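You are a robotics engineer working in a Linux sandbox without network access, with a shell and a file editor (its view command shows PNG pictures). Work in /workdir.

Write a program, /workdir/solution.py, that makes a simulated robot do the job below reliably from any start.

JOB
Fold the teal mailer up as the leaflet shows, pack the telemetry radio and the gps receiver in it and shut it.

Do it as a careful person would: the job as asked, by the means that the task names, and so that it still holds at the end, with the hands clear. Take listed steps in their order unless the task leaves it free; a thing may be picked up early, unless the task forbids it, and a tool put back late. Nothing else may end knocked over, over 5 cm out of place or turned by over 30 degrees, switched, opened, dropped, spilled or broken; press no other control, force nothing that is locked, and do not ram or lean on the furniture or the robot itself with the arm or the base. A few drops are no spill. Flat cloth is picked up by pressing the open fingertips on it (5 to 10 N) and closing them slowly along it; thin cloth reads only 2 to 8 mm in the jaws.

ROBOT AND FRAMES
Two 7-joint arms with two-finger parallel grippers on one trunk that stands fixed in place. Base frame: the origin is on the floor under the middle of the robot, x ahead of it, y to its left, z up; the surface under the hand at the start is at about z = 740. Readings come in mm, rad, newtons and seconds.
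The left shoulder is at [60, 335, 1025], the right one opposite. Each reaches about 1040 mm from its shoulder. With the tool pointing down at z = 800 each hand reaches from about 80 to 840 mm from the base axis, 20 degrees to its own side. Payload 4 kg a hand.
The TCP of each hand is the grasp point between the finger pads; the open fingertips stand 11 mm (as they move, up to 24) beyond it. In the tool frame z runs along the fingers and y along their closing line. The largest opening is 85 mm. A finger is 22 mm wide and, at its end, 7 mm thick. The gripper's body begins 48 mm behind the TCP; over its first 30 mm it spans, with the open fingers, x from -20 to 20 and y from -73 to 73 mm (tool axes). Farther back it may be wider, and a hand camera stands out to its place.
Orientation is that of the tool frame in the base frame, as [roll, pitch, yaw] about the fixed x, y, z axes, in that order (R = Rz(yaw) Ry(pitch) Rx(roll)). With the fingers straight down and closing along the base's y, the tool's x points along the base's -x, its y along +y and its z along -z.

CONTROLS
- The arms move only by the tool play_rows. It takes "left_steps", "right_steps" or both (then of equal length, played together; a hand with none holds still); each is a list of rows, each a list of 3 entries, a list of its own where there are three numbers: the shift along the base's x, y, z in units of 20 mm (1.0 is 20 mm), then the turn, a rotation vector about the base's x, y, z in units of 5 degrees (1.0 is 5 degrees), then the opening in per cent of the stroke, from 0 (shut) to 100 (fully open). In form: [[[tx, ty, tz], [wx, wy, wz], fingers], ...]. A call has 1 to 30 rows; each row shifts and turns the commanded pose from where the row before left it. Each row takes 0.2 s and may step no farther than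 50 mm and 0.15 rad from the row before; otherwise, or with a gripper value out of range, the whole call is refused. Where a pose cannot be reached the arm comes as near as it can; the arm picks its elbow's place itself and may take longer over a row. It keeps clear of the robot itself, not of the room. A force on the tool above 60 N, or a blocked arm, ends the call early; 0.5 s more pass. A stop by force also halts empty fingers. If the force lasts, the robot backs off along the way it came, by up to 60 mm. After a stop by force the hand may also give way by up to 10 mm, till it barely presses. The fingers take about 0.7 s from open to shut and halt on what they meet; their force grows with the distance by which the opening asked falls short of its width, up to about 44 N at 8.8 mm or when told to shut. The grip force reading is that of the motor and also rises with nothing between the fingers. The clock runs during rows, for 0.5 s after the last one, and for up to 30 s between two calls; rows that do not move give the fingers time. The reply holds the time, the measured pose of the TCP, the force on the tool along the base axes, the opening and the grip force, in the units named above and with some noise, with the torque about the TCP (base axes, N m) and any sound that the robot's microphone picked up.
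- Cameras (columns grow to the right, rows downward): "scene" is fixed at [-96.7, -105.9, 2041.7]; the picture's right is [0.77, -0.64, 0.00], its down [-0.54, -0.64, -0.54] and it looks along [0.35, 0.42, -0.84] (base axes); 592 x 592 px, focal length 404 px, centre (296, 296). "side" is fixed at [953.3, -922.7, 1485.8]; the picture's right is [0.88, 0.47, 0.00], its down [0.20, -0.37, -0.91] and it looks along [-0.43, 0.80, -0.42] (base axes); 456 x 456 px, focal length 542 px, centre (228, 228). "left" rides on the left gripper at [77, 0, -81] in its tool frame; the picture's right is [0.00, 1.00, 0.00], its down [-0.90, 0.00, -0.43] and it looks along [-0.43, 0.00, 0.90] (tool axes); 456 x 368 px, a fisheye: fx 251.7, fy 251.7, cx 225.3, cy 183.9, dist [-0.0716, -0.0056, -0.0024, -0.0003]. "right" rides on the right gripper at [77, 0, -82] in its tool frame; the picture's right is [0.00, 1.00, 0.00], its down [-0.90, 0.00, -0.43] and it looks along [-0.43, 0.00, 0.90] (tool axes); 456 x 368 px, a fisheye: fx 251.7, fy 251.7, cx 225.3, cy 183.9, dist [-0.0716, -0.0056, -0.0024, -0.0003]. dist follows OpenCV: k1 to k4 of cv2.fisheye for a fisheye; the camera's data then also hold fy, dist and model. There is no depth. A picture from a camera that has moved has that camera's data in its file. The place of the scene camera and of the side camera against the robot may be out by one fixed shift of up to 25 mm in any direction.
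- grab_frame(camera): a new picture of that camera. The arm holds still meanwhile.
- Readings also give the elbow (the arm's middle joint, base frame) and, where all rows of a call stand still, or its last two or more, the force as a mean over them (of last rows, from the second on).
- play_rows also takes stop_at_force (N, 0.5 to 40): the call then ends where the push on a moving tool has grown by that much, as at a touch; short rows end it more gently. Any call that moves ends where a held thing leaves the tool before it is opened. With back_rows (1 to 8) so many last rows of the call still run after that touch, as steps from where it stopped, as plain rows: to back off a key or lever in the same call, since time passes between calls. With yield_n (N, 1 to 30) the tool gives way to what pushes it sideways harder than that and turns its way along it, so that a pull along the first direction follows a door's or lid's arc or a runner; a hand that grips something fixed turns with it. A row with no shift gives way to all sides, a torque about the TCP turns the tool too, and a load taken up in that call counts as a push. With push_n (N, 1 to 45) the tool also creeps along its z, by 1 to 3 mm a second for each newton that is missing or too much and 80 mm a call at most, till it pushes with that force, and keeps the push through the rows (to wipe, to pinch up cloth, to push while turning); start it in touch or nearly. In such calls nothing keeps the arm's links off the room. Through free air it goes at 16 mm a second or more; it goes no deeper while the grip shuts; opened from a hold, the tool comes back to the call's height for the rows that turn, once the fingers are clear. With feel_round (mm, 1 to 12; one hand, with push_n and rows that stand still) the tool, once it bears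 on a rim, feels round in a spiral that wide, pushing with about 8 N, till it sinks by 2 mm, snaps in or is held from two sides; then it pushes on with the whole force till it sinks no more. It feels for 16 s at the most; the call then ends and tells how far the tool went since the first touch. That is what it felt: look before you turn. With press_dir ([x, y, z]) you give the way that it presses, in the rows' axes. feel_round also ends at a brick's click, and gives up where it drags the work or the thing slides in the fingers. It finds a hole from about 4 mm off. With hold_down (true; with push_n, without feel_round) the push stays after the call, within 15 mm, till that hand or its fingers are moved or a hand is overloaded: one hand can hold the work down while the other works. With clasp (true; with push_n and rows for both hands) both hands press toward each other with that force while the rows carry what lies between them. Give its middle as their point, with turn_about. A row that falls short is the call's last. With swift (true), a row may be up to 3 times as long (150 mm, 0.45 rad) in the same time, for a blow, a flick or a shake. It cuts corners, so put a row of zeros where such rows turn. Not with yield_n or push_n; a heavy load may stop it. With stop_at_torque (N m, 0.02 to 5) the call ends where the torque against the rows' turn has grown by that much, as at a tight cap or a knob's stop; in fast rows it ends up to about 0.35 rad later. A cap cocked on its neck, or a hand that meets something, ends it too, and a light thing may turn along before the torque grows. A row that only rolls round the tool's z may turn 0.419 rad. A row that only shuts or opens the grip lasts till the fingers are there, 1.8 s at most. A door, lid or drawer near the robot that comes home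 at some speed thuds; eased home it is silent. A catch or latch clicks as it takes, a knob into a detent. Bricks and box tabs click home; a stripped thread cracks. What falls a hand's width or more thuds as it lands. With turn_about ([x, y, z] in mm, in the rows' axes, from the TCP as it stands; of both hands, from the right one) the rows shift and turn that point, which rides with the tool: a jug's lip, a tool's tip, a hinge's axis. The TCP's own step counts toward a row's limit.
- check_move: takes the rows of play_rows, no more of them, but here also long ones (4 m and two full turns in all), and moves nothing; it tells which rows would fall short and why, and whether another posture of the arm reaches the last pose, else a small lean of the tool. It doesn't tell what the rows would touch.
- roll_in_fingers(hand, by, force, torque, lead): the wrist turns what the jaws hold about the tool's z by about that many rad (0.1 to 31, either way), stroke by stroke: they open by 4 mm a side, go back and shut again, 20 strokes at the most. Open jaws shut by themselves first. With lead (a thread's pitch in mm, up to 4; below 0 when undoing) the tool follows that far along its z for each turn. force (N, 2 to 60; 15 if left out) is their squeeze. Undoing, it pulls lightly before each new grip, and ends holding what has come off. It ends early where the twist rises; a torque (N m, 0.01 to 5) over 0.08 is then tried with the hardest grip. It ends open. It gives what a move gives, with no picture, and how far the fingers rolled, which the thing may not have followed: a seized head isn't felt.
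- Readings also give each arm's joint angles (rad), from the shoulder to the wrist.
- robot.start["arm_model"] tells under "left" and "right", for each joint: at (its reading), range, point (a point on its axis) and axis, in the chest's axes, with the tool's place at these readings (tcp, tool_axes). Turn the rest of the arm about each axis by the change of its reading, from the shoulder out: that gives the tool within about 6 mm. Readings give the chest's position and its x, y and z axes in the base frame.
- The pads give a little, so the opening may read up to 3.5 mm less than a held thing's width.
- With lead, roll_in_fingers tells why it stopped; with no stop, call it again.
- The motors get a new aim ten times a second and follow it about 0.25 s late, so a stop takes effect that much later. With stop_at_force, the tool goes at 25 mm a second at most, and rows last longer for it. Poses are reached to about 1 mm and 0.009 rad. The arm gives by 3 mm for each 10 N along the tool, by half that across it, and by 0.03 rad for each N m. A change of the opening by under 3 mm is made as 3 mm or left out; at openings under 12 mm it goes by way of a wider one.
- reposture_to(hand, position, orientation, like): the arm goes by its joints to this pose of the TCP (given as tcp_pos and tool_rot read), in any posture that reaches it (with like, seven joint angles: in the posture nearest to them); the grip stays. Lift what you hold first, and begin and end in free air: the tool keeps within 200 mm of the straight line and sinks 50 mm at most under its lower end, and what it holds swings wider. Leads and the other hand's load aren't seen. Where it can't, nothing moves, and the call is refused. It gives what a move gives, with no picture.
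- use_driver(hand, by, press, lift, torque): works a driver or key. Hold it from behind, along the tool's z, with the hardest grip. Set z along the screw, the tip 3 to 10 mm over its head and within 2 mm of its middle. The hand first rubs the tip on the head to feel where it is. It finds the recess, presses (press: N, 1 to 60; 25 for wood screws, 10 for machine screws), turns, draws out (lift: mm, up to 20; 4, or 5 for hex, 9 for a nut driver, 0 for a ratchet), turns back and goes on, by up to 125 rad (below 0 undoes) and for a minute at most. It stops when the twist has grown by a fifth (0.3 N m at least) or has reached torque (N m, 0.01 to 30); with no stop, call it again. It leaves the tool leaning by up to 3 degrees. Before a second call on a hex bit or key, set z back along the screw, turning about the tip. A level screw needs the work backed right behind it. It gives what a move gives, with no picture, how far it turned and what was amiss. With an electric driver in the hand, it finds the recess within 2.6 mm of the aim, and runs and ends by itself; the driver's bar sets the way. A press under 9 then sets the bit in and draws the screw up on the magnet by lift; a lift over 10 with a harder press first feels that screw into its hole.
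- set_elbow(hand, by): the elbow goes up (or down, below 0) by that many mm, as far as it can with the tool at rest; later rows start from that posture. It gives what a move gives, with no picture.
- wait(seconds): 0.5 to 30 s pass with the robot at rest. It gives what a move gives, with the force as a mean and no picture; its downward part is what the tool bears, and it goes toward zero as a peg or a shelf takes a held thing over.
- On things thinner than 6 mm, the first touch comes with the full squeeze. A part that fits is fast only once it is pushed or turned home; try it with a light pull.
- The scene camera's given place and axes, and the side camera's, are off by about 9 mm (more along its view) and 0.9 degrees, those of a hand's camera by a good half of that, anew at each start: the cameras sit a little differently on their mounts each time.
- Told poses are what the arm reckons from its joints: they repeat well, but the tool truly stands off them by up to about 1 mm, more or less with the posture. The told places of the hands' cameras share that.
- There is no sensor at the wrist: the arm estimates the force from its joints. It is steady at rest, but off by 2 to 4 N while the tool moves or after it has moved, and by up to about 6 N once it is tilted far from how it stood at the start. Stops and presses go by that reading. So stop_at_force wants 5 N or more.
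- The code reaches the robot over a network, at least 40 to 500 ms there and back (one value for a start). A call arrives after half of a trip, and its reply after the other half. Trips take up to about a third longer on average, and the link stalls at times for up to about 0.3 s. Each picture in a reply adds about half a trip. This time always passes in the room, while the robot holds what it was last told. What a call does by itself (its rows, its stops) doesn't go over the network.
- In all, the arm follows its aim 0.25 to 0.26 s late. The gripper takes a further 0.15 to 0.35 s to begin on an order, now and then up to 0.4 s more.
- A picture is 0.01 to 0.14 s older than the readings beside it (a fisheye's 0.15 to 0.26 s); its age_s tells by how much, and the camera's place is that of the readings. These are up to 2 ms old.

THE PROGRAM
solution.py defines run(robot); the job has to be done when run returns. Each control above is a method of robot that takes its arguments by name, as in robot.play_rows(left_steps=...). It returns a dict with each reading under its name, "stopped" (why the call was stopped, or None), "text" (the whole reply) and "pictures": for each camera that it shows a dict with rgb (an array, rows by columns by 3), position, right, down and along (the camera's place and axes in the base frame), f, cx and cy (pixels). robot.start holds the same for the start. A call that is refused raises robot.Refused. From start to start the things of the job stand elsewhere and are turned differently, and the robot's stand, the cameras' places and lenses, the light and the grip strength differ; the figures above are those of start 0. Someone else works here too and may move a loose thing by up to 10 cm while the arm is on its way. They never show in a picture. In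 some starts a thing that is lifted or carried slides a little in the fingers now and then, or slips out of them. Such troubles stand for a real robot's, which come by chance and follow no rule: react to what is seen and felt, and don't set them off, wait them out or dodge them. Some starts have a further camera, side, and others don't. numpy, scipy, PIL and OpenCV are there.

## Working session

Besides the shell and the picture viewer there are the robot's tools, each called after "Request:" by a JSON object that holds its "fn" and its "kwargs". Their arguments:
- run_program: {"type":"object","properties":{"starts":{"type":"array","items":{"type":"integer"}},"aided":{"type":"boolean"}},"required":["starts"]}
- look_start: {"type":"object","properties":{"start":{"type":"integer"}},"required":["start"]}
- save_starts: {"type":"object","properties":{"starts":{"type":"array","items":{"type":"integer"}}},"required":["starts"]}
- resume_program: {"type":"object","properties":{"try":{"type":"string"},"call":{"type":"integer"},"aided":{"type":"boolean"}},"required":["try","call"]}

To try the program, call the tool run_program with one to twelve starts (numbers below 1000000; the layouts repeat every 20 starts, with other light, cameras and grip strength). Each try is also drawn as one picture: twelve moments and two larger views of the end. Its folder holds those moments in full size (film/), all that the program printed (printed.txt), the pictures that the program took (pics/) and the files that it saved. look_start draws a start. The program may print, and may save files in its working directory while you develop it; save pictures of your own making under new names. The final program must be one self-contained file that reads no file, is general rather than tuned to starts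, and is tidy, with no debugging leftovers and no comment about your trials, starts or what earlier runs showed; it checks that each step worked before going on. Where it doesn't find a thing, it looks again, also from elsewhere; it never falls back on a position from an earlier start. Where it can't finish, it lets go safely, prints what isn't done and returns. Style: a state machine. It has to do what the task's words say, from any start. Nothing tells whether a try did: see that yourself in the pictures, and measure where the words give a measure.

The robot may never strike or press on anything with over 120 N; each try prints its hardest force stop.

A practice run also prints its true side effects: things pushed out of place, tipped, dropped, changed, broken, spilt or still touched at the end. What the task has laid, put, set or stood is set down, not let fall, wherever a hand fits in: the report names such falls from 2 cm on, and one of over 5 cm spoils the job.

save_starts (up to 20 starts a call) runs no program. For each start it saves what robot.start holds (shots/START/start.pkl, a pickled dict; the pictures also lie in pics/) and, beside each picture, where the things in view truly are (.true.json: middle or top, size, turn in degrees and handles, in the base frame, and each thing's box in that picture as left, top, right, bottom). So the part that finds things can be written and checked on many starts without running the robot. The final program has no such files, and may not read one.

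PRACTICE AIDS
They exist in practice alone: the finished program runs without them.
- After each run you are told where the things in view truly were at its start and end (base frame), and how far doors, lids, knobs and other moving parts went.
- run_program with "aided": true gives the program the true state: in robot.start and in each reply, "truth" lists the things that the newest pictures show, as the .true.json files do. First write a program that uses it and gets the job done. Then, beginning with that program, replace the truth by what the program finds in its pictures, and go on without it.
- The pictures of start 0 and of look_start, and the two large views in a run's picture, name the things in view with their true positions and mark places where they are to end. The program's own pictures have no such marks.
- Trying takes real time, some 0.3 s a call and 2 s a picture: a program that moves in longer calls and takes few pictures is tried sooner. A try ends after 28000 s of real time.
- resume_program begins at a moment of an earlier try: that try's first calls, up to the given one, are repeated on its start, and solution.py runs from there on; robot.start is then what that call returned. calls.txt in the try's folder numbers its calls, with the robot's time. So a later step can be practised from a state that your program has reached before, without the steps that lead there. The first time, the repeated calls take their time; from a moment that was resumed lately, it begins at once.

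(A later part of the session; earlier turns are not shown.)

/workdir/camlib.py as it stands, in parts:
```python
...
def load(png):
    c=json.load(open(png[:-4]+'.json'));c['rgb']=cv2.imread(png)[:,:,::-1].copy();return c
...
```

```bash
cd /workdir && cat dev/st.py
```

```text
from xlib import *
H={1:'right',-1:'left'}
def park(x,s,p=(260,-60,170)): x.go(H[s],mirror([(p,O(),x.g[H[s]])],s))
def drag(x,to):
    x.hold('right',(0,-15),O(-90,10),85,9); d=(np.array([*to,740.])-x.o)@x.M; p,R,g=x.here('right')
    x.go('right',[(p+[d[0],d[1],0],R,g)],step=12,push_n=9,press_dir=[0,0,-1],tag='drag'); x.up('right'); x.x0=to; x.setM(); x.go('right',[([0,-20,150],O(-90,10),85)]); x.snap('right'); x.setM(); x.go('right',[([170,-40,150],O(),85)])
def pry(x,h,hinge,out,L,cam,w,I,top,name,k=1):
    hinge=np.array([*hinge,0.]); out=np.array([*out,0.]); D=O(cam=cam); Z=np.array([0,0,1.])
    def arc(a): return (hinge+out*(11+(L-I)*cosd(a))+Z*(-0.5+(L-I*.5)*sind(a)),D,w)
    p=hinge+out*(L+17)
    x.go(h,[(p+Z*90,D,w),(p+Z*15,D,w),(p-Z*.5,D,w)])
    x.go(h,[arc(0),arc(0)],step=8,tag='edge')
    l=np.linspace(0,top,8)[1:]
    x.go(h,[arc(a) for a in l],step=15,tag='lift',A=[{name:a} for a in l])
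    x.go(h,[(arc(top)[0]+out*30+Z*5,D,w),(arc(top)[0]+out*30+Z*70,D,w)],tag='off',A={name:.5*(top-14)})
def tuckpry(x):
    x.go('left',[([-200,150,170],O(),70),([-60,290,120],O(),70)])
    x.hold('right',(0,135),O(-90,25),85,32)
    pry(x,'left',(0,217.5),(0,1),52.5,-90,70,12,45,'T')
    x.up('right'); x.go('left',[([-230,200,170],O(),70)])
def sidepry(x,s):
    a,b=H[s],H[-s]; m=lambda R:mirror([([0,0,0],R,0)],s)[0][1]
    x.go(a,mirror([([240,0,150],O(cam=180),56)],s))
    x.go(b,mirror([([-20,0,130],O(180,46),0),([80,0,90],O(180,46),0)],s))
    x.hold(b,(s*100,0),m(O(180,46)),0,32,high=30)
    pry(x,a,(s*151,0),(s,0),60,180 if s>0 else 0,0,11,50,'RI' if s>0 else 'LI')
    x.up(b,70); x.go(b,mirror([([-160,-30,150],O(),0)],s)); x.go(a,mirror([([220,-30,150],O(),0)],s))
def backswing(x):
    x.go('right',[([200,-25,90],O(0,45,180),43)])
    x.hold('right',(141,-23),O(0,45,180),43,25)
    D=O(); X0=45; R=213.6; Z=np.array([0,0,1.])
    x.go('left',[([-100,290,120],D,0),([X0,290,80],D,0),([X0,287,1],D,0)])
    def edge(a,ov,I=6): return ([X0,54+(R-I)*cosd(a+4.3)+11,max(1,1.35+R*sind(a+4.3)-ov)],D,0)
    for l in ((0,3,6),(10,15,20),(28,36,44),(52,60,70,80)):
        x.go('left',[edge(a,16+a/10) for a in l],step=20,tag='sw',A=[{'B':a} for a in l])
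    def face(a,r,R=D):
        n=np.array([0,sind(a),-cosd(a)]); h=11*abs(n@R[:,0])+7.2*abs(n@R[:,1])
        return (np.array([X0,54+r*cosd(a),1.35+r*sind(a)])+n*(h+1.35),R,0)
    l=((90,190),(100,188),(110,185),(120,160),(126,110),(130,70),(135,46))
    x.go('left',[face(*a) for a in l],step=25,tag='over',A=[{'B':a[0]} for a in l])
    x.go('left',[face(150,46)],step=5,tag='press',A={'B':140}); x.call('wait',seconds=6); x.log('held','left')
    l=((130,60),(122,110),(115,160),(103,185),(90,190),(72,190))
    x.go('left',[face(*a) for a in l],step=25,tag='back',A=[{'B':max(a[0],84)} for a in l])
    x.go('left',[([X0,130,250],D,0),([-200,60,250],D,0),([-240,-60,170],D,0)],A={'B':84,'LID':3}); x.up('right',40); x.go('right',[([200,-40,150],O(),85)])
import geo
Z=np.array([0,0,1.])
def sup(R,n,w=0): return 11*abs(n@R[:,0])+(w/2+7.2)*abs(n@R[:,1])
def touch(A,name,xy,R,gap=0):
    Q,t=geo.pose(A)[name]; n=-Q[:,2]; return (Q@np.array([*xy,1.35])+t+n*(sup(R,n)+1.35+gap),R,0)
def floorhold(x,s,N=25):
    R=mirror([([0,0,0],O(0,28),0)],s)[0][1]; x.go(H[s],[([s*110,-10,130],R,0)]); x.hold(H[s],(s*55,8 if N>30 else -8),R,0,N)
def front(x):
    x.go('left',[([-60,-135,150],O(),70)])
    floorhold(x,1,32)
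    pry(x,'left',(-14,-54),(0,-1),58.5,-90,70,14,42,'F')
    R=O(-90,12); X0=-35
    x.go('left',[([X0,-140,60],R,0),([X0,-128,corner(R)+1],R,0)])
    def edge(a,ov,I=4): return ([X0,-54-(58.5-I)*cosd(a)-11+ov*sind(12),max(corner(R)+1,1.35+58.5*sind(a)-ov)],R,0)
    l=(14,25,40,55,70)
    x.go('left',[edge(a,14) for a in l],step=10,tag='sw',A=[{'F':a} for a in l])
    l=(85,100,115,130)
    x.go('left',[touch({'F':a},'F',(X0,-100),R) for a in l],step=12,tag='over',A=[{'F':a} for a in l])
    x.go('left',[touch({'F':150},'F',(X0,-100),R)],step=5,tag='press',A={'F':140}); x.call('wait',seconds=6); x.log('held','left')
    l=(130,110,90,70)
    x.go('left',[touch({'F':a},'F',(X0,-100),R) for a in l]+[([X0-60,-110,120],O(),0)],step=15,tag='back',A=[{'F':max(a,84)} for a in l+(0,)])
    x.up('right',70)
def ears(x,s):
    h=H[s]; S='R' if s>0 else 'L'; A={'F':x.now('F'),'B':x.now('B')}
    def be(e,gap=0): return touch({**A,'RBE':e},'RBE',(117,54+18),O(10-e/3,max(38,48-e/8)),gap)
    p,R,_=be(0,10)
    x.go(h,mirror([(p+[120,-40,110],R,0),(p+[60,10,50],R,0),(p,R,0)],s))
    for l in ((0,20,40,60),(80,100,120),(140,155,168)): x.go(h,mirror([be(e) for e in l],s),step=10,tag='be',A=[{S+'BE':e} for e in l])
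    x.call('wait',seconds=4); l=(150,125,100,75,60)
    x.go(h,mirror([be(e) for e in l]+[(be(60)[0]+[60,-20,70],O(0,20),0)],s),step=15,tag='beoff',A=[{S+'BE':max(e,90)} for e in l+(0,)])
    def fe(e,gap=0): return touch({**A,'RFE':e},'RFE',(117,-54-22),O(0,8),gap)
    p,R,_=fe(0,10)
    x.go(h,mirror([(p+[20,-10,80],R,0),(p,R,0)],s))
    for l in ((0,20,40,60),(80,100,120),(140,155,168)): x.go(h,mirror([fe(e) for e in l],s),step=10,tag='fe',A=[{S+'FE':e} for e in l])
    x.call('wait',seconds=4); l=(150,125,100,75,60)
    x.go(h,mirror([fe(e) for e in l]+[(fe(60)[0]+[30,-10,80],O(),0)],s),step=15,tag='feoff',A=[{S+'FE':max(e,90)} for e in l+(0,)])
def roll(x,s,phi0=20):
    h=H[s]; S='R' if s>0 else 'L'
    def ch(o,f,S='R'): t=min(f/5,12)+max(0,f-140)*1.95; return {S+'O':o,S+'T':t,S+'I':f-t}
    def edge(o,ov=14,I=5,t=25):
        R=O(0,t); Q,tt=geo.pose(ch(o,phi0))['RI']; p=Q@np.array([211-I,0,0])+tt+R[:,2]*ov+np.array([cosd(t),0,-sind(t)])*8
        p[2]=max(p[2],corner(R)+1); return (p,R,0)
    p,R,_=edge(0,I=-12)
    x.go(h,mirror([(p+[10,0,120],R,0),(p+[5,0,20],R,0),(p,R,0)],s))
    l=(0,5,10,20,30,40); x.go(h,mirror([edge(o) for o in l],s),step=10,tag='sw',A=[ch(o,phi0,S) for o in l])
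    def inner(o,f,t,r=43):
        Q,tt=geo.pose(ch(o,f))['RI']; n=-Q[:,2]; return Q@np.array([154.2+r,0,1.35])+tt+n*(1.35+3.6*abs(n@[cosd(t),0,-sind(t)]))
    def one(o,f,t,w,r=43): return (inner(o,f,t,r)+np.array([cosd(t),0,-sind(t)])*(w/2+3.6),O(0,t),w)
    def two(f,zo,r=43):
        t=30
        for _ in range(4):
            pi=inner(90,f,t,r); po=np.array([89.7+3.6*cosd(t),0,zo]); d=po-pi; t=np.degrees(np.arctan2(-d[2],d[0]))
        return ((pi+po)/2,O(0,t),np.linalg.norm(d)-7.2)
    l=((52,30,28,0,38),(62,36,28,20,36),(68,40,28,45,36),(72,42,28,72,36))
    x.go(h,mirror([one(*a) for a in l],s),step=6,tag='up',A=[ch(*a[:2],S) for a in l])
    l=((76,45,42,72,38),(82,50,54,72,40))
    x.go(h,mirror([one(*a) for a in l]+[two(60,28)],s),step=6,tag='in',A=[ch(*a[:2],S) for a in l]+[ch(90,60,S)])
    for l in (((75,31),(90,33),(105,33),(120,31)),((135,29),(148,27,41),(160,25,40),(170,23,39))):
        x.go(h,mirror([two(*a) for a in l],s),step=5,tag='down',A=[ch(90,a[0],S) for a in l])
    seat(x,s)
def seat(x,s):
    h=H[s]; S='R' if s>0 else 'L'
    x.go(h,mirror([([84.5,0,22],O(-90,10),0)]*5,s),tag='squeeze',A={S+'O':90,S+'T':55,S+'I':122})
    x.go(h,mirror([([84.5,0,22],O(-90,10),16)]*2,s),tag='loose')
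    R=O(-90,43)
    x.go(h,mirror([([84.5,25,31],R,16)],s),tag='lean')
    for z in (14,9,4): x.go(h,mirror([([84.5,25,z],R,16)]*2,s),step=3,tag='press',A={S+'O':90,S+'T':90,S+'I':90})
    x.go(h,mirror([([84.5,25,4],R,0)]*3,s),tag='squeeze')
    x.go(h,mirror([([84.5,25,4],R,16)]*3,s),tag='loose')
    x.go(h,mirror([([84.5,25,26],R,16),([84.5,25,26],R,30),([84.5,5,95],O(-90,20),30)],s),step=20,tag='free')
def wallhold(x,s):
    h=H[s]; R=O(-90,12)
    x.go(h,mirror([([85,-15,100],R,30),([85,-5,32],R,30),([85,-5,32],R,0),([85,-5,29],R,0)],s),step=25,tag='wallhold')
def upright(x,s,top=96):
    h=H[s]; R=O()
    def bw(b,gap=0): return touch({'B':b,'T':15},'T',(45,54+180),R,gap)
    p=bw(62,gap=10)[0]
    x.go(h,mirror([([200,0,200],R,0),([190,150,240],R,0),(p+[0,10,70],R,0),(p,R,0)],s),A={'B':68,'F':70,'LFE':95,'LBE':92,'T':19})
    l=(68,80,90,top+6); x.go(h,mirror([bw(b) for b in l],s),step=12,tag='bw',A=[{'B':min(b,92),'LID':max(0,b-92)} for b in l])
    x.call('wait',seconds=3); x.log('held',h)
    p=bw(76)[0]
    x.go(h,mirror([(p,R,0),(p+[0,0,80],R,0),([190,80,230],R,0),([190,-70,150],R,0)],s),step=25,tag='bwoff',A={'B':84,'LID':3})
    R=O(0,8)
    def fw(b,gap=0): return touch({'F':b},'F',(55,-54-42),R,gap)
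    p=fw(62,8)[0]
    x.go(h,mirror([(p+[20,0,80],R,0),(p,R,0)],s))
    l=(68,80,top); x.go(h,mirror([fw(b) for b in l],s),step=8,tag='fw',A=[{'F':min(b,92)} for b in l])
    x.call('wait',seconds=3); x.log('held',h)
    p=fw(76)[0]
    x.go(h,mirror([(p,R,0),(p+[20,0,80],R,0)],s),step=20,tag='fwoff',A={'F':84})
def front_finger(A,name,xy,R,w,gap=0):
    """hand pose at which the finger nearer to the robot touches the panel's outer face"""
    Q,t=geo.pose(A)[name]; n=-Q[:,2]; c=R[:,1]*np.sign(R[1,1])
    return (Q@np.array([*xy,1.35])+t+n*(11*abs(n@R[:,0])+3.6*abs(n@c)+1.35+gap)+c*(w/2+3.6),R,w)
WR=O(0,72,180)
def tophold(x,s,N=26):
    R=O(-85,42); p=np.array([89.5,-40+11*cosd(42),61.7+corner(R)]); h=H[s]
    x.go(h,mirror([(p+[60,-30,80],R,0),(p+[0,0,20],R,0),(p+[0,0,1],R,0)],s))
    x.go(h,mirror([(p+[0,0,-N*.45],R,0)]*2,s),step=4,tag='hold')
def wp(a,w=62,gap=0): return front_finger({'B':89,'RW':a},'RW',(77+33,113+45),WR,w,gap)
def wing(x,s,hold=4):
    h=H[s]; S='R' if s>0 else 'L'
    p=wp(-35,gap=6)[0]
    x.go(h,mirror([([210,20,150],O(0,45,-135),62),(p+[70,5,20],WR,62),(p,WR,62)],s))
    for l in ((0,20,40,60),(80,100,120,140)): x.go(h,mirror([wp(a) for a in l],s),step=10,tag='wing',A=[{S+'W':a} for a in l])
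    p=np.array([47,53,106.])
    x.go(h,mirror([(p+[2,-3,0],WR,24)]*2+[(p,WR,0)]*3,s),step=10,tag='pinch',A={S+'W':175})
    x.call('wait',seconds=hold); x.log('held',h)
def unwing(x,s):
    h=H[s]; S='R' if s>0 else 'L'
    l=(140,115,90,70)
    x.go(h,mirror([([49,49,106],WR,30)]+[wp(a) for a in l]+[([200,50,150],WR,62)],s),step=15,tag='unwing',A=[{S+'W':max(a,100)} for a in (160,)+l+(0,)])
def vee(lid,T,t,X=-20,s=38,B=90):
    R=O(-90,t,0); c=R[:,1]*np.sign(R[1,1]); P=geo.pose({'B':B,'LID':lid,'T':T})
    Q,o=P['T']; a=Q@np.array([X,217.5+s,0])+o; Q,o=P['LID']; n=-Q[:,2]; w=((Q@np.array([0,150,0])+o-a)@n)/(c@n)
    return (a+c*w/2,R,w)
def tuck(x):
    h='right'; R=O(0,0,180)
    def tp(a,gap=0,w=60): return front_finger({'B':89,'T':a},'T',(28,217.5+36),R,w,gap)
    p=tp(0,8)[0]
    x.go(h,[([180,0,200],O(0,20,-135),60),([130,100,260],R,60),(p+[0,0,45],R,60),(p,R,60)])
    l=(20,40,60,80,100,112); x.go(h,[tp(a) for a in l],step=10,tag='tuck',A=[{'T':min(a,100)} for a in l])
    x.call('wait',seconds=2); l=(90,65,40); x.go(h,[tp(a) for a in l]+[(tp(40)[0]+[0,0,40],R,60)],step=15,tag='untuck',A=[{'T':max(a,55)} for a in l+(0,)])
def shut(x):
    h='left'; R=O(0,0,0)
    def tp(a,gap=0,w=60): return front_finger({'B':90,'T':a},'T',(-20,217.5+38),R,w,gap)
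    x.go(h,[([-170,50,230],O(180,35,0),60),(tp(40)[0]+[0,0,30],R,60),tp(40)],A={'T':50})
    for l in ((55,70),(85,100)): x.go(h,[tp(a,w=60-(a-55)/3) for a in l],step=8,tag='fold',A=[{'T':a} for a in l])
    x.go(h,[vee(3,112,-5),vee(6,120,-8)],step=8,tag='vee',A={'T':112})
    for l in (((12,121,-6),(20,121,-2),(30,121,4)),((40,121,10),(50,121,16)),((56,121,19),(61,121,22)),((66,118,23),)):
        x.go(h,[vee(*a) for a in l],step=8,tag='arc',A=[{'LID':a[0],'T':a[1]-6} for a in l])
    x.snap('side','right')
    def top(lid,t,w=40,u=80):
        R=O(-90,t,0); c=R[:,1]*np.sign(R[1,1]); return (geo.pt({'B':89,'LID':lid},'LID',(-20,113+u),-1.35)-c*w/2,R,w)
    x.go(h,[top(69,20,44,72)]*2,step=8,tag='let',A={'LID':69,'T':105})
    for l in ((75,81),(87,),(93,)): x.go(h,[top(a,12,44,76) for a in l],step=6,tag='shut',A=[{'LID':min(a,90),'T':90} for a in l])
    x.call('wait',seconds=4); x.log('held',h); x.up(h,80); x.call('wait',seconds=3)
def inhold(x,s,N=30):
    R=mirror([([0,0,0],O(0,8),0)],s)[0][1]; x.go(H[s],[([s*60,-30,130],R,0)]); x.hold(H[s],(s*10,-26),R,0,N,high=90)
```

```bash
cd /workdir && cat dev/xlib.py && cat dev/geo.py && cat solution.py && cat camlib.py ll dryf dev/dry.py
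```

```text
"""experiment helpers (aided)"""
import numpy as np, pickle, os, cv2, time
from scipy.spatial.transform import Rotation as Rot
np.set_printoptions(precision=1,suppress=True,linewidth=220)
def unit(v): v=np.asarray(v,float); return v/np.linalg.norm(v)
def frame(z,x):
    z=unit(z); x=np.asarray(x,float); x=unit(x-z*(x@z)); return np.column_stack([x,np.cross(z,x),z])
def ext(w): return -33+np.sqrt(57.49**2-(w/2-5.7)**2)
def rot(ax,deg): return Rot.from_rotvec(unit(ax)*np.radians(deg)).as_matrix()
SH={'teal mailer '+k:v for k,v in {'front wall':'F','back wall':'B','lid':'LID','tuck flap':'T','left lid wing':'LW','right lid wing':'RW','left front ear':'LFE','right front ear':'RFE','left back ear':'LBE','right back ear':'RBE','left outer wall':'LO','right outer wall':'RO','left wall top':'LT','right wall top':'RT','left inner wall':'LI','right inner wall':'RI'}.items()}
def ii(v): return '('+','.join('%d'%round(a) for a in v)+')'
class X:
    def __init__(s,robot):
        s.robot=robot; s.r=robot.start; s.n=0; s.T={}; s.cmd={}; s.g={}; s.pics=[]; s.f=open('log.txt','w')
        for h in ('left','right'): s.sync(h); s.g[h]=min(85,round(s.r[h+'_width']))
        s.truth(s.r)
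    def sync(s,h): s.cmd[h]=s.meas(h)
    def meas(s,h): return np.array(s.r[h+'_tcp_pos']),Rot.from_euler('xyz',s.r[h+'_tool_rot']).as_matrix()
    def truth(s,r):
        t=r.get('truth') or []
        if isinstance(t,dict): t=t.get('things',[])
        s.last={x['name']:x for x in t}; s.T.update(s.last)
    def setM(s,c=None,yaw=None):
        m=s.T['teal mailer']; c=m['centre'] if c is None else c; yaw=m['yaw'] if yaw is None else yaw
        import geo
        A={SH[k]:v['now'] for k,v in s.T.items() if k in SH}; P=[]; Q=[]; PO=geo.pose(A)
        for k,v in s.last.items():
            if k in SH and SH[k] in ('LO','RO','LT','RT','LI','RI','F','B'):
                par,p,_,_=geo.PAN[SH[k]]; R,t=PO[par]; P.append((R@np.array([*p,1.35])+t)[:2]); Q.append(v['pivot'][:2])
        if len(P)>=3:
            P=np.array(P); Q=np.array(Q); a=P-P.mean(0); b=Q-Q.mean(0); yaw=np.degrees(np.arctan2((a[:,0]*b[:,1]-a[:,1]*b[:,0]).sum(),(a*b).sum())); c=Q.mean(0)-rot([0,0,1],yaw)[:2,:2]@P.mean(0)
        s.o=np.array([c[0],c[1],740.]); s.M=rot([0,0,1],yaw)
    def W(s,p): return s.o+s.M@np.asarray(p,float)
    def tipM(s,h):
        p,R=s.meas(h); return (p+R[:,2]*ext(s.r[h+'_width'])-s.o)@s.M
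    def ang(s):
        m=s.last.get('teal mailer')
        return ' '.join(f"{SH[k]}={v['now']:.0f}" for k,v in sorted(s.last.items()) if k in SH and s.changed(k,v['now']))+(" |d%.0f,%.0f,%.0f y%.0f t%d"%(*((m['centre']-s.o)@s.M-[0,0,1]),m['yaw']-np.degrees(np.arctan2(s.M[1,0],s.M[0,0])),m['tilt']) if m else '')
    def changed(s,k,v):
        d=s.__dict__.setdefault('shown',{})
        if abs(d.get(k,0)-v)<1.2: return False
        d[k]=v; return True
    def full(s): s.shown={}
    def now(s,n): return [s.T[k]['now'] for k in SH if SH[k]==n and k in s.T][0]
    def call(s,name,**k):
        r=getattr(s.robot,name)(**k); s.n+=1; s.truth(r)
        if 'left_tcp_pos' in r: s.r=r
        return r
    def log(s,tag,h):
        r=s.r; extra=[l for l in r['text'].split('\n') if not l.startswith(('time_s','left_','right_','chest','left joints','right joints','head pan','stops so far'))]
        print(f"#{s.n} {tag} {h[0]} p{ii(s.tipM(h))} e{ii((s.meas(h)[0]-s.cmd[h][0])@s.M)} F{ii(np.array(r[h+'_contact_force'])@s.M)} w{r[h+'_width']:.0f} {s.ang()} {[e[:110] for e in extra] or ''}",file=s.f,flush=True)
    def rows(s,h,wps,step,turn):
        p0,R0=s.cmd[h]; g0=s.g[h]; out=[]
        for p,R,g in wps:
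            d=p-p0; w=Rot.from_matrix(R@R0.T).as_rotvec()
            n=max(1,int(np.ceil(max(np.linalg.norm(d)/step,np.linalg.norm(w)/turn))))
            q=np.round(np.outer(np.arange(n+1)/n,d),1)
            out+=[[list(e/20),list(np.degrees(w)/n/5),float(np.clip(g/0.85,0,100))] for e in np.diff(q,axis=0)]; p0,R0,g0=p0+q[-1],R,g
        s.cmd[h]=(p0,R0); s.g[h]=g0
        return out
    def go(s,h,wps,step=35,turn=0.13,tag=None,A=None,**k):
        """waypoints: (tip in mailer frame, R in mailer frame, opening mm)"""
        w=[(s.W(p)-(s.M@R)[:,2]*ext(g),s.M@R,g) for p,R,g in wps]
        rows=s.rows(h,w,step,turn)
        while rows:
            r=s.call('play_rows',**{h+'_steps':rows[:30]},**k); rows=rows[30:]
            if r['stopped'] or 'out of reach' in r['text']:
                if 'held thing left' in r['text']:
                    s.sync(h); s.g[h]=wps[-1][2]; return s.go(h,wps[-1:],step,turn,tag,**k)
                s.log('STOP '+str(tag),h); s.sync(h); break
        if k.get('push_n') or k.get('yield_n'): s.sync(h)
        if tag: s.log(tag,h)
        return r
    def here(s,h):
        p,R=s.cmd[h]; return (p+R[:,2]*ext(s.g[h])-s.o)@s.M,s.M.T@R,s.g[h]
    def up(s,h,dz=25,d=(0,0)):
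        p,R,g=s.here(h); s.go(h,[(p+[*d,dz],R,g)]); s.sync(h)
    def hold(s,h,xy,R,w,N,z0=2.7,high=60):
        z=corner(R,w)+z0
        s.go(h,[([*xy,z+high],R,w),([*xy,z+2],R,w)])
        s.go(h,[([*xy,z+1],R,w)]*4,push_n=N,press_dir=[0,0,-1],hold_down=True,tag='hold'); s.setM()
    def snap(s,*cams):
        for c in cams:
            r=s.call('grab_frame',camera=c); s.pics.append(r['pictures'][c]['rgb'] if c in('scene','side') else r['pictures'][c]['rgb'][::-1,::-1])
    def sheet(s,name='sheet.png',cols=4):
        ims=[cv2.resize(np.ascontiguousarray(p[:,:,::-1]),(456,368 if p.shape[0]==368 else 456))[-368:] for p in s.pics]
        while len(ims)%cols: ims.append(np.zeros_like(ims[0]))
        if ims: cv2.imwrite(name,np.vstack([np.hstack(ims[i:i+cols]) for i in range(0,len(ims),cols)]))
MX=np.diag([-1.,1,1]); MY=np.diag([1.,-1,1])
def O(az=0,tilt=0,cam=-90):
    """fingers down, camera toward azimuth cam; then the body leans by tilt toward azimuth az"""
    a,c=np.radians([az,cam]); return rot([-np.sin(a),np.cos(a),0],tilt)@frame([0,0,-1],[np.cos(c),np.sin(c),0])
def mirror(wps,s): return wps if s>0 else [(MX@np.array(p,float),MX@R@MY,g) for p,R,g in wps]
def corner(R,w=0):
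    """height of the tip point over the lowest fingertip corner"""
    return 11*abs(R[2,0])+(w/2+7.2)*abs(R[2,1])
def startno(): return int(os.getcwd().split('start')[-1]) if 'start' in os.getcwd() else 5
sind=lambda a:np.sin(np.radians(a)); cosd=lambda a:np.cos(np.radians(a))
"""offline geometry: panels, hands, arms (mailer frame, z=0 table)"""
import numpy as np, cv2, pickle
from scipy.spatial.transform import Rotation as Rot
from xlib import unit,frame,ext,rot
ZH=1.35
def mir(P): return [(-x,y) for x,y in P][::-1]
PAN={'FL':(None,None,None,[(-88.3,-54),(88.3,-54),(88.3,54),(-88.3,54)]),
 'F':('FL',(0,-54),(-1,0,0),[(-85,-112.5),(85,-112.5),(85,-54),(-85,-54)]),
 'B':('FL',(0,54),(1,0,0),[(-85,54),(85,54),(85,113),(-85,113)]),
 'LID':('B',(0,113),(1,0,0),[(-77,113),(77,113),(77,217.5),(-77,217.5)]),
 'T':('LID',(0,217.5),(1,0,0),[(-72,217.5),(72,217.5),(72,250),(66,264),(52,270),(-52,270),(-66,264),(-72,250)])}
for n,s in (('R',1),('L',-1)):
    m=(lambda P:P) if s>0 else mir; ax=(0,-s,0)
    PAN[n+'FE']=('F',(85*s,0),ax,m([(85,-111),(110,-111),(133,-96),(133,-57),(85,-57)]))
    PAN[n+'BE']=('B',(85*s,0),ax,m([(85,57),(133,57),(133,96),(110,111),(85,111)]))
    PAN[n+'O']=('FL',(88.3*s,0),ax,m([(88.3,-55),(147.3,-55),(147.3,55),(88.3,55)]))
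    PAN[n+'T']=(n+'O',(147.3*s,0),ax,m([(147.3,-52),(154.2,-52),(154.2,52),(147.3,52)]))
    PAN[n+'I']=(n+'T',(154.2*s,0),ax,m([(154.2,-50),(211,-47),(211,47),(154.2,50)]))
    PAN[n+'W']=('LID',(77*s,0),ax,m([(77,117),(100,125),(118,141),(127,160),(127,196),(105,207),(77,211)]))
def pose(A):
    out={'FL':(np.eye(3),np.zeros(3))}
    for n,(par,p,ax,_) in PAN.items():
        if par is None: continue
        R0,t0=out[par]; R=rot(ax,A.get(n,0)); p=np.array([*p,ZH]); out[n]=(R0@R,t0+R0@(p-R@p))
    return out
def fill(P,d=4):
    P=np.array(P,float); pts=[]
    for a,b in zip(P,np.roll(P,-1,0)): k=int(np.linalg.norm(b-a)/2)+1; pts+=list(a+(b-a)*np.arange(k)[:,None]/k)
    c=P.astype(np.float32)
    pts+=[(x,y) for x in np.arange(P[:,0].min(),P[:,0].max(),d) for y in np.arange(P[:,1].min(),P[:,1].max(),d) if cv2.pointPolygonTest(c,(float(x),float(y)),False)>0]
    pts=np.array(pts); return np.column_stack([pts,np.full(len(pts),ZH)])
PTS={n:fill(v[3]) for n,v in PAN.items()}
def panel_pts(A): return {n:PTS[n]@R.T+t for n,(R,t) in pose(A).items()}
def pt(A,n,xy,dz=0): R,t=pose(A)[n]; return R@np.array([*xy,ZH+dz])+t
def link(a,b,hx,r):
    a=np.array([0,*a],float); b=np.array([0,*b],float); return ('b',(a+b)/2,frame(b-a,[1,0,0]),np.array([hx,r,np.linalg.norm(b-a)/2+r*0.7]))
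def hand(w):
    t=ext(w); h=w/2; I=np.eye(3); S={}
    for s,n in ((1,'+'),(-1,'-')):
        S['pad'+n]=('b',np.array([0,s*(h+3.6),t-18.7]),I,np.array([11,3.6,18.7]))
        S['back'+n]=link((s*(h+6),t-12),(s*(h+9),t-40),8,3.5)
        S['kn'+n]=link((s*(h+8),t-43),(s*(h+25),t-53),14,6)
        S['in'+n]=link((s*(h+8),t-44),(s*12.7,-76),19.5,5.5)
        S['out'+n]=link((s*(h+25),t-53),(s*(56+w/85*10),-66-w/85*14),14,6.5)
    S['palm']=('b',np.array([0,0,-63.]),I,np.array([20,22,15.]))
    S['drv']=('b',np.array([0,0,-80.]),I,np.array([12,60,8.]))
    S['body']=('c',np.array([0,0,-110.]),I,np.array([42,32.]))
    S['wrist']=('c',np.array([0,0,-240.]),I,np.array([47,98.]))
    S['cam']=('b',np.array([81,0,-90.]),rot([0,1,0],-25),np.array([21,22,13.]))
    S['brk']=('b',np.array([55,0,-118.]),I,np.array([22,12,12.]))
    S['bump']=('b',np.array([58,0,-178.]),I,np.array([24,46,24.]))
    return S
def sdf(sh,P):
    k,c,R,h=sh; q=(P-c)@R
    d=np.abs(q)-h if k=='b' else np.column_stack([np.hypot(q[:,0],q[:,1])-h[0],np.abs(q[:,2])-h[1]])
    return np.linalg.norm(np.maximum(d,0),axis=1)+np.minimum(d.max(1),0)
def surf(sh,d=9):
    k,c,R,h=sh
    if k=='b':
        g=[np.linspace(-a,a,int(2*a/d)+2) for a in h]; P=np.array(np.meshgrid(*g)).reshape(3,-1).T; P=P[(np.abs(np.abs(P)-h)<1e-6).any(1)]
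    else:
        a,z=np.meshgrid(np.linspace(0,6.283,24),np.linspace(-h[1],h[1],int(h[1]/d)+2)); P=np.column_stack([h[0]*np.cos(a.ravel()),h[0]*np.sin(a.ravel()),z.ravel()])
    return P@R.T+c
def place(tip,R,w):
    p=np.asarray(tip,float)-R[:,2]*ext(w); return {n:(k,p+R@c,R@Q,h) for n,(k,c,Q,h) in hand(w).items()}
def dist(H,P,skip=()):
    return min((float(sdf(s,P).min()),n) for n,s in H.items() if n not in skip)
def hh(H1,H2):
    return min((*dist(H1,surf(s)),n) for n,s in H2.items())
def low(H,skip=('pad+','pad-')): return min((float(surf(s)[:,2].min()),n) for n,s in H.items() if n not in skip)
def report(H,A,other=None,lim=10):
    out=[]
    for n,P in panel_pts(A).items():
        d,part=dist(H,P); d-=ZH
        if d<lim: out.append(f'{n}:{part}{d:.1f}')
    z,n=low(H)
    if z<lim: out.append(f'table:{n}{z:.1f}')
    if other is not None: d,a,b=hh(H,other); out.append(f'HAND {a}/{b} {d:.0f}')
    return ' '.join(out)
def draw(A,Hs,az=-60,el=25,size=360,span=520,c=(0,30,80)):
    a,e=np.radians([az,el]); v=np.array([np.cos(a)*np.cos(e),np.sin(a)*np.cos(e),np.sin(e)]); r=unit(np.cross([0,0,1],v)); u=np.cross(v,r)
    img=np.full((size,size,3),255,np.uint8); zb=np.full((size,size),-1e9); s=size/span
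    def poly(P,col):
        P=np.asarray(P)-c; q=np.column_stack([size/2+P@r*s,size/2-P@u*s]); n=np.cross(P[1]-P[0],P[2]-P[0]); n/=np.linalg.norm(n)+1e-9
        m=np.zeros((size,size),np.uint8); qi=np.round(q).astype(np.int32); cv2.fillPoly(m,[qi],1); cv2.polylines(m,[qi],True,2)
        y,x=np.nonzero(m)
        if abs(n@v)<0.03: z=np.full(len(x),(P@v).mean())
        else: z=np.clip((n@P[0]-(x-size/2)/s*(n@r)-(size/2-y)/s*(n@u))/(n@v),(P@v).min(),(P@v).max())
        z=z+(m[y,x]==2)*0.7; k=z>zb[y,x]; zb[y[k],x[k]]=z[k]; img[y[k],x[k]]=np.where((m[y[k],x[k]]==2)[:,None],np.array(col)*0.35,np.array(col)*(0.6+0.4*abs(n@v)))
    for n,(R,t) in pose(A).items(): poly([R@np.array([*p,ZH])+t for p in PAN[n][3]],(190,190,60))
    for H,col in zip(Hs,((120,120,240),(240,160,140))):
        for k,cc,R,h in H.values():
            if k=='b':
                for i in range(3):
                    j,l=(i+1)%3,(i+2)%3
                    for sg in (-1,1): poly([cc+R[:,i]*h[i]*sg+R[:,j]*h[j]*p+R[:,l]*h[l]*q for p,q in((1,1),(1,-1),(-1,-1),(-1,1))],col)
            else:
                ring=[R@np.array([np.cos(t),np.sin(t),0])*h[0] for t in np.linspace(0,6.283,11)]; z=R[:,2]*h[1]
                for p,q in zip(ring,ring[1:]): poly([cc+p+z,cc+q+z,cc+q-z,cc+p-z],col)
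                for sg in(-1,1): poly([cc+p+sg*z for p in ring[:-1]],col)
    return img
class Arm:
    def __init__(s,start,h):
        m=start['arm_model'][h]; s.q0=np.array(m['at']); s.rng=np.array(m['range']); s.P=np.array(m['point'])+start['chest position']; s.A=np.array(m['axis']); s.A/=np.linalg.norm(s.A,axis=1)[:,None]
        s.tcp=np.array(m['tcp'])+start['chest position']; s.R=Rot.from_matrix(np.array(m['tool_axes']).T).as_matrix()
    def fk(s,q):
        R=np.eye(3); t=np.zeros(3); P=[]; A=[]; Rs=Rot.from_rotvec(s.A*(q-s.q0)[:,None]).as_matrix()
        for p,a,Q in zip(s.P,s.A,Rs): P.append(R@p+t); A.append(R@a); t=t+R@(p-Q@p); R=R@Q
        return R@s.tcp+t,R@s.R,np.array(P),np.array(A)
    def ik(s,p,R,q,it=60):
        q=q.copy(); mid=s.rng.mean(1); half=(s.rng[:,1]-s.rng[:,0])/2
        for i in range(it):
            c,C,P,A=s.fk(q); e=np.r_[(p-c)/300,Rot.from_matrix(R@C.T).as_rotvec()]
            if np.abs(e).max()<3e-4 and i>2: break
            J=np.vstack([np.cross(A,c-P).T/300,A.T]); Ji=J.T@np.linalg.inv(J@J.T+1e-3*np.eye(6)); u=(q-mid)/half
            dq=Ji@e+(np.eye(7)-Ji@J)@(-0.3*np.sign(u)*np.maximum(np.abs(u)-0.8,0))
            q=np.clip(q+dq*min(1,0.3/(np.abs(dq).max()+1e-9)),s.rng[:,0],s.rng[:,1])
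        return q,np.abs(e).max()
import sys,pickle; sys.path.insert(0,'/workdir/src')
from a_base import *
def run(robot):
    A=Arms(robot); out=[]; T={}
    def snap(s,tag):
        r=robot.grab_frame(camera=HAND[s]); t=r.get('truth') or []
        t=t.get('things',[]) if isinstance(t,dict) else t
        T.update({x['name']:x for x in t})
        out.append(dict(tag=tag,side=s,pic=r['pictures'][HAND[s]],state={k:v for k,v in A.state.items() if k not in('pictures','truth')},truth=t))
    def go(p):
        try: A.play(p,free=True)
        except Trouble as e: print('trouble',e,A.state['text'][-200:])
    for x,y,cam in ((170,370,-90),(430,370,-115)):
        go({s:[Way((x,y,310),stance(camera=cam),85).on(s)] for s in HAND})
        for s in HAND: snap(s,'map')
    m=T['teal mailer']; pose=(-m['centre'][1],m['centre'][0],m['yaw']+90); c=placed((0,50,0),pose)
    for s in HAND:
        for R,d in ((stance(),320),(stance(22,0,180),300),(stance(25,-45,-135),260)):
            w=eye(vec(0,0,0),R,d).on(s).by(*c); go({s:[w]}); snap(s,'cal')
        go({s:[Way((400,400,280),stance(camera=-115),85).on(s)]})
    pickle.dump(dict(views=out,truth=T),open('survey.pkl','wb'))
import numpy as np,cv2,json
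def project(c,P):
    d=np.asarray(P,float)-np.asarray(c['position'])
    x=d@np.asarray(c['right']);y=d@np.asarray(c['down']);z=d@np.asarray(c['along'])
    if c.get('model')=='fisheye':
        r=np.hypot(x,y)+1e-9;t=np.arctan2(r,z);k=c['dist'];t2=t*t
        s=t*(1+t2*(k[0]+t2*(k[1]+t2*(k[2]+t2*k[3]))))/r
        s=np.where(t>1.3,1e3,s)
        return np.stack([c['cx']+c['f']*x*s,c['cy']+c.get('fy',c['f'])*y*s],-1)
    return np.stack([c['cx']+c['f']*x/z,c['cy']+c['f']*y/z],-1)
def load(png):
    c=json.load(open(png[:-4]+'.json'));c['rgb']=cv2.imread(png)[:,:,::-1].copy();return c
def rect(c,o,ex,ey,xr,yr,s):
    xs=np.arange(xr[0],xr[1],1/s);ys=np.arange(yr[1],yr[0],-1/s)
    X,Y=np.meshgrid(xs,ys);P=np.asarray(o)+X[...,None]*np.asarray(ex)+Y[...,None]*np.asarray(ey)
    uv=project(c,P).astype(np.float32)
    return cv2.remap(c['rgb'],uv[...,0],uv[...,1],cv2.INTER_CUBIC)
#!/bin/bash
cut -c1-${2:-200} $(ls -d /workdir/runs/* | tail -${1:-1} | head -1)/log.txt
#!/bin/bash
cd /workdir; python3 dev/dry.py $1 | awk '{o=""; for(i=1;i<=NF;i++) if($i !~ /:pad|:back/) o=o" "$i; if (o ~ /:|HAND .* (-|[0-9]$|1[0-9]$)|UNRE|lim/) print o}'
"""dry run of an experiment: reach and clearances at the waypoints"""
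import sys,json,glob,importlib.util; sys.path.insert(0,'/workdir/dev')
import xlib; from geo import *
class Dry(xlib.X):
    def __init__(s,robot):
        s.r=pickle.load(open('/workdir/shots/5/start.pkl','rb')); s.arm={h:Arm(s.r,h) for h in('left','right')}; s.q={h:a.q0 for h,a in s.arm.items()}
        s.cmd={h:s.meas(h) for h in s.arm}; s.g={h:85 for h in s.arm}; s.A={}; s.ims=[]; s.f=sys.stdout; s.on=len(sys.argv)<2; s.T={}; s.last={}; Dry.me=s
    def setM(s,*a,**k): s.o=np.array([*getattr(s,'x0',(480,0)),740.]); s.M=rot([0,0,1],-90)
    def H(s,h): p,R=s.cmd[h]; return place((p+R[:,2]*ext(s.g[h])-s.o)@s.M,s.M.T@R,s.g[h])
    def go(s,h,wps,step=35,turn=0.13,tag=None,A=None,**k):
        if tag and len(sys.argv)>1 and tag.startswith(sys.argv[1]): s.on=True
        for i,(p,R,g) in enumerate(wps):
            R=s.M@R; p=s.W(p)-R[:,2]*ext(g); p0,R0=s.cmd[h]; w=Rot.from_matrix(R@R0.T).as_rotvec(); n=int(max(np.linalg.norm(p-p0)/50,np.linalg.norm(w)/.2))+1; err=0
            for t in np.arange(1,n+1)/n: s.q[h],e=s.arm[h].ik(p0+t*(p-p0),Rot.from_rotvec(w*t).as_matrix()@R0,s.q[h]); err=max(err,e)
            s.cmd[h]=(p,R); s.g[h]=g
            if A: s.A.update(A[i] if isinstance(A,list) else A)
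            o='left' if h=='right' else 'right'; rp=report(s.H(h),s.A,s.H(o),6)
            if float(rp.split()[-1])>25: rp=rp[:rp.index('HAND')]
            m=np.minimum(s.q[h]-s.arm[h].rng[:,0],s.arm[h].rng[:,1]-s.q[h])
            if err>1e-3: rp+=f' UNREACH {err:.3f} q{np.round(s.q[h],1)}'
            elif m.min()<0.15: rp+=f' j{m.argmin()+1}lim'
            if tag in('hold','edge','lift') : rp=' '.join(w for w in rp.split() if ':pad' not in w)
            if rp and s.on: print(f'{tag or ""} {h[0]}{i} {np.round(wps[i][0])} {rp}')
        if tag and s.on: s.ims.append(draw(s.A,[s.H('left'),s.H('right')],size=300)); cv2.putText(s.ims[-1],tag,(5,290),0,.5,(0,0,0))
        return {'stopped':None}
    def sync(s,h): pass
    def snap(s,*a): pass
    def log(s,*a): pass
    def call(s,*a,**k): return {'stopped':None}
    def sheet(s,*a,**k): pass
    def now(s,n): return s.A.get(n,0)
xlib.X=Dry
sp=importlib.util.spec_from_file_location('sol','/workdir/solution.py'); m=importlib.util.module_from_spec(sp); sp.loader.exec_module(m); m.run(None)
ims=Dry.me.ims[:15]
while len(ims)%5: ims.append(ims[0]*0)
if ims: cv2.imwrite('/workdir/v/a.png',np.vstack([np.hstack(ims[i:i+5]) for i in range(0,len(ims),5)]))
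```

```bash
cd /workdir && ls runs/028_start0 runs/028_start0/pics runs/027_start5 runs/027_start5/pics | head -100; cat shots/0/pics/000_scene.true.json | head -80; du -sh runs; df -h . | tail -1
```

```text
runs/027_start5:
calls.txt
film
film.png
log.txt
pics
printed.txt
sheet.png
solution.py

runs/027_start5/pics:
253_left.json
253_left.png
265_side.json
265_side.png
266_right.json
266_right.png
275_side.json
275_side.png
276_right.json
276_right.png
287_side.json
287_side.png
288_right.json
288_right.png
289_left.json
289_left.png

runs/028_start0:
calls.txt
film
film.png
pics
printed.txt
solution.py
survey.pkl

runs/028_start0/pics:
000_left.json
000_left.png
000_right.json
000_right.png
000_scene.json
000_scene.png
000_side.json
000_side.png
002_right.json
002_right.png
003_left.json
003_left.png
005_right.json
005_right.png
006_left.json
006_left.png
009_right.json
009_right.png
012_right.json
012_right.png
014_right.json
014_right.png
018_left.json
018_left.png
020_left.json
020_left.png
023_left.json
023_left.png
{"time_s": 0.0, "things": [{"name": "teal mailer", "centre": [433.0, -46.0, 741.0], "size": [176.0, 108.0, 3.0], "yaw": -42.0, "tilt": 0, "foot_top_z": [740.0, 743.0], "box": [382, 402, 441, 438]}, {"name": "telemetry radio", "centre": [450.0, 255.0, 748.0], "size": [95.0, 32.0, 16.0], "yaw": 165.0, "tilt": 0, "foot_top_z": [740.0, 756.0], "box": [337, 341, 363, 357]}, {"name": "teal mailer inside", "top": [436.0, -43.0, 743.0], "size": [132.0, 81.0], "yaw": -42.0}, {"name": "gps receiver", "centre": [362.0, -260.0, 748.0], "size": [52.0, 52.0, 16.0], "yaw": -20.0, "tilt": 0, "foot_top_z": [740.0, 756.0], "box": [441, 480, 460, 501]}, {"name": "teal mailer left lid wing", "centre": [470.0, 143.0, 741.0], "handles": [[462.0, 165.0, 741.0]], "moves": "turns",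 "axis": [0.67, 0.74, 0.0], "pivot": [485.0, 127.0, 741.0], "now": 0.0, "shut_open": [90.0, 0.0], "box": [367, 358, 384, 384]}, {"name": "teal mailer tuck flap", "centre": [596.0, 135.0, 741.0], "handles": [[608.0, 149.0, 741.0]], "moves": "turns", "axis": [0.74, -0.67, 0.0], "pivot": [578.0, 116.0, 741.0], "now": -0.0, "shut_open": [90.0, 0.0], "box": [381, 343, 424, 357]}, {"name": "teal mailer lid", "centre": [544.0, 77.0, 741.0], "moves": "turns", "axis": [0.74, -0.67, 0.0], "pivot": [509.0, 38.0, 741.0], "now": -0.0, "shut_open": [90.0, 0.0], "box": [381, 356, 430, 386]}, {"name": "teal mailer left back ear", "centre": [407.0, 87.0, 741.0], "handles": [[391.0, 96.0, 741.0]], "moves": "turns", "axis": [0.67, 0.74, 0.0], "pivot": [426.0, 73.0, 741.0], "now": 0.0, "shut_open": [90.0, 0.0], "box": [367, 385, 383, 401]}, {"name": "teal mailer back wall", "centre": [489.0, 16.0, 741.0], "moves": "turns", "axis": [0.74, -0.67, 0.0], "pivot": [469.0, -6.0, 741.0], "now": -0.0, "shut_open": [90.0, 0.0], "box": [381, 385, 435, 404]}, {"name": "teal mailer right lid wing", "centre": [617.0, 11.0, 741.0], "handles": [[640.0, 6.0, 741.0]], "moves": "turns", "axis": [-0.67, -0.74, 0.0], "pivot": [600.0, 24.0, 741.0], "now": 0.0, "shut_open": [90.0, 0.0], "box": [425, 359, 442, 386]}, {"name": "teal mailer right front ear", "centre": [459.0, -180.0, 741.0], "handles": [[476.0, -189.0, 741.0]], "moves": "turns", "axis": [-0.67, -0.74, 0.0], "pivot": [440.0, -166.0, 741.0], "now": -0.0, "shut_open": [90.0, 0.0], "box": [440, 438, 459, 457]}, {"name": "teal mailer right inner wall", "centre": [570.0, -169.0, 741.0], "handles": [[585.0, -183.0, 741.0]], "moves": "turns", "axis": [-0.67, -0.74, 0.0], "pivot": [548.0, -149.0, 741.0], "now": 0.0, "shut_open": [90.0, 0.0], "box": [456, 405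, 480, 437]}, {"name": "teal mailer right wall top", "centre": [546.0, -147.0, 741.0], "moves": "turns", "axis": [-0.67, -0.74, 0.0], "pivot": [543.0, -145.0, 741.0], "now": 0.0, "shut_open": [90.0, 0.0], "box": [454, 405, 462, 437]}, {"name": "teal mailer left outer wall", "centre": [345.0, 32.0, 741.0], "moves": "turns", "axis": [0.67, 0.74, 0.0], "pivot": [367.0, 12.0, 741.0], "now": -0.0, "shut_open": [90.0, 0.0], "box": [363, 401, 385, 436]}, {"name": "teal mailer right outer wall", "centre": [521.0, -125.0, 741.0], "moves": "turns", "axis": [-0.67, -0.74, 0.0], "pivot": [499.0, -105.0, 741.0], "now": -0.0, "shut_open": [90.0, 0.0], "box": [436, 403, 460, 439]}, {"name": "teal mailer right back ear", "centre": [569.0, -58.0, 741.0], "handles": [[580.0, -73.0, 741.0]], "moves": "turns", "axis": [-0.67, -0.74, 0.0], "pivot": [553.0, -40.0, 741.0], "now": 0.0, "shut_open": [90.0, 0.0], "box": [432, 387, 450, 403]}]}337M	runs
/dev/vda        252G  1.8G   80G   3% /
```

```bash
cd /workdir && cat > v/m.py <<'E'
import sys,pickle,cv2,numpy as np
ims=[]
for s in sys.argv[2:]:
    d=pickle.load(open(f'runs/028_start{s}/survey.pkl','rb'))
    ims.append(np.hstack([cv2.resize(np.ascontiguousarray(v['pic']['rgb'][::-1,::-1,::-1]),(342,276)) for v in d['views'][:5]]))
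    ims.append(np.hstack([cv2.resize(np.ascontiguousarray(v['pic']['rgb'][::-1,::-1,::-1]),(342,276)) for v in d['views'][5:]]))
cv2.imwrite(sys.argv[1],np.vstack(ims))
E
python3 v/m.py v/a.png 0 2; python3 -c "
import pickle
d=pickle.load(open('runs/028_start0/survey.pkl','rb'))
v=d['views'][0]; print({k:(x if k!='rgb' else x.shape) for k,x in v['pic'].items()}); print(v['state'].keys())
"; cat runs/028_start2/printed.txt
```

```text
{'position': array([ 292.7, -170.7, 1143.1]), 'right': array([-5.0e-04,  1.0e+00,  1.7e-03]), 'down': array([ 9.021e-01, -3.000e-04,  4.315e-01]), 'along': array([ 0.4315,  0.0017, -0.9021]), 'f': 251.7, 'cx': 225.3, 'cy': 183.9, 'fy': 251.7, 'dist': array([-0.0716, -0.0056, -0.0024, -0.0003]), 'model': 'fisheye', 'age_s': 0.219, 'rgb': (368, 456, 3)}
dict_keys(['stopped', 'text', 'time_s', 'left_tcp_pos', 'left_tool_rot', 'left_contact_force', 'left_moment', 'left_width', 'left_finger_force', 'left_joint angles', 'left_elbow', 'right_tcp_pos', 'right_tool_rot', 'right_contact_force', 'right_moment', 'right_width', 'right_finger_force', 'right_joint angles', 'right_elbow', "left joints allow a turn about the tool's z of", "right joints allow a turn about the tool's z of", 'chest position', 'chest axes'])
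trouble a pose is out of reach der); short by 6.0 mm and 0.0 rad)
right joints allow a turn about the tool's z of: [5.585, -0.524]
chest position: [-0.1, -0.0, 1024.8]
chest axes: [[1.0, 0.0, 0.0], [0.0, 1.0, 0.0], [0.0, 0.0, 1.0]]
```

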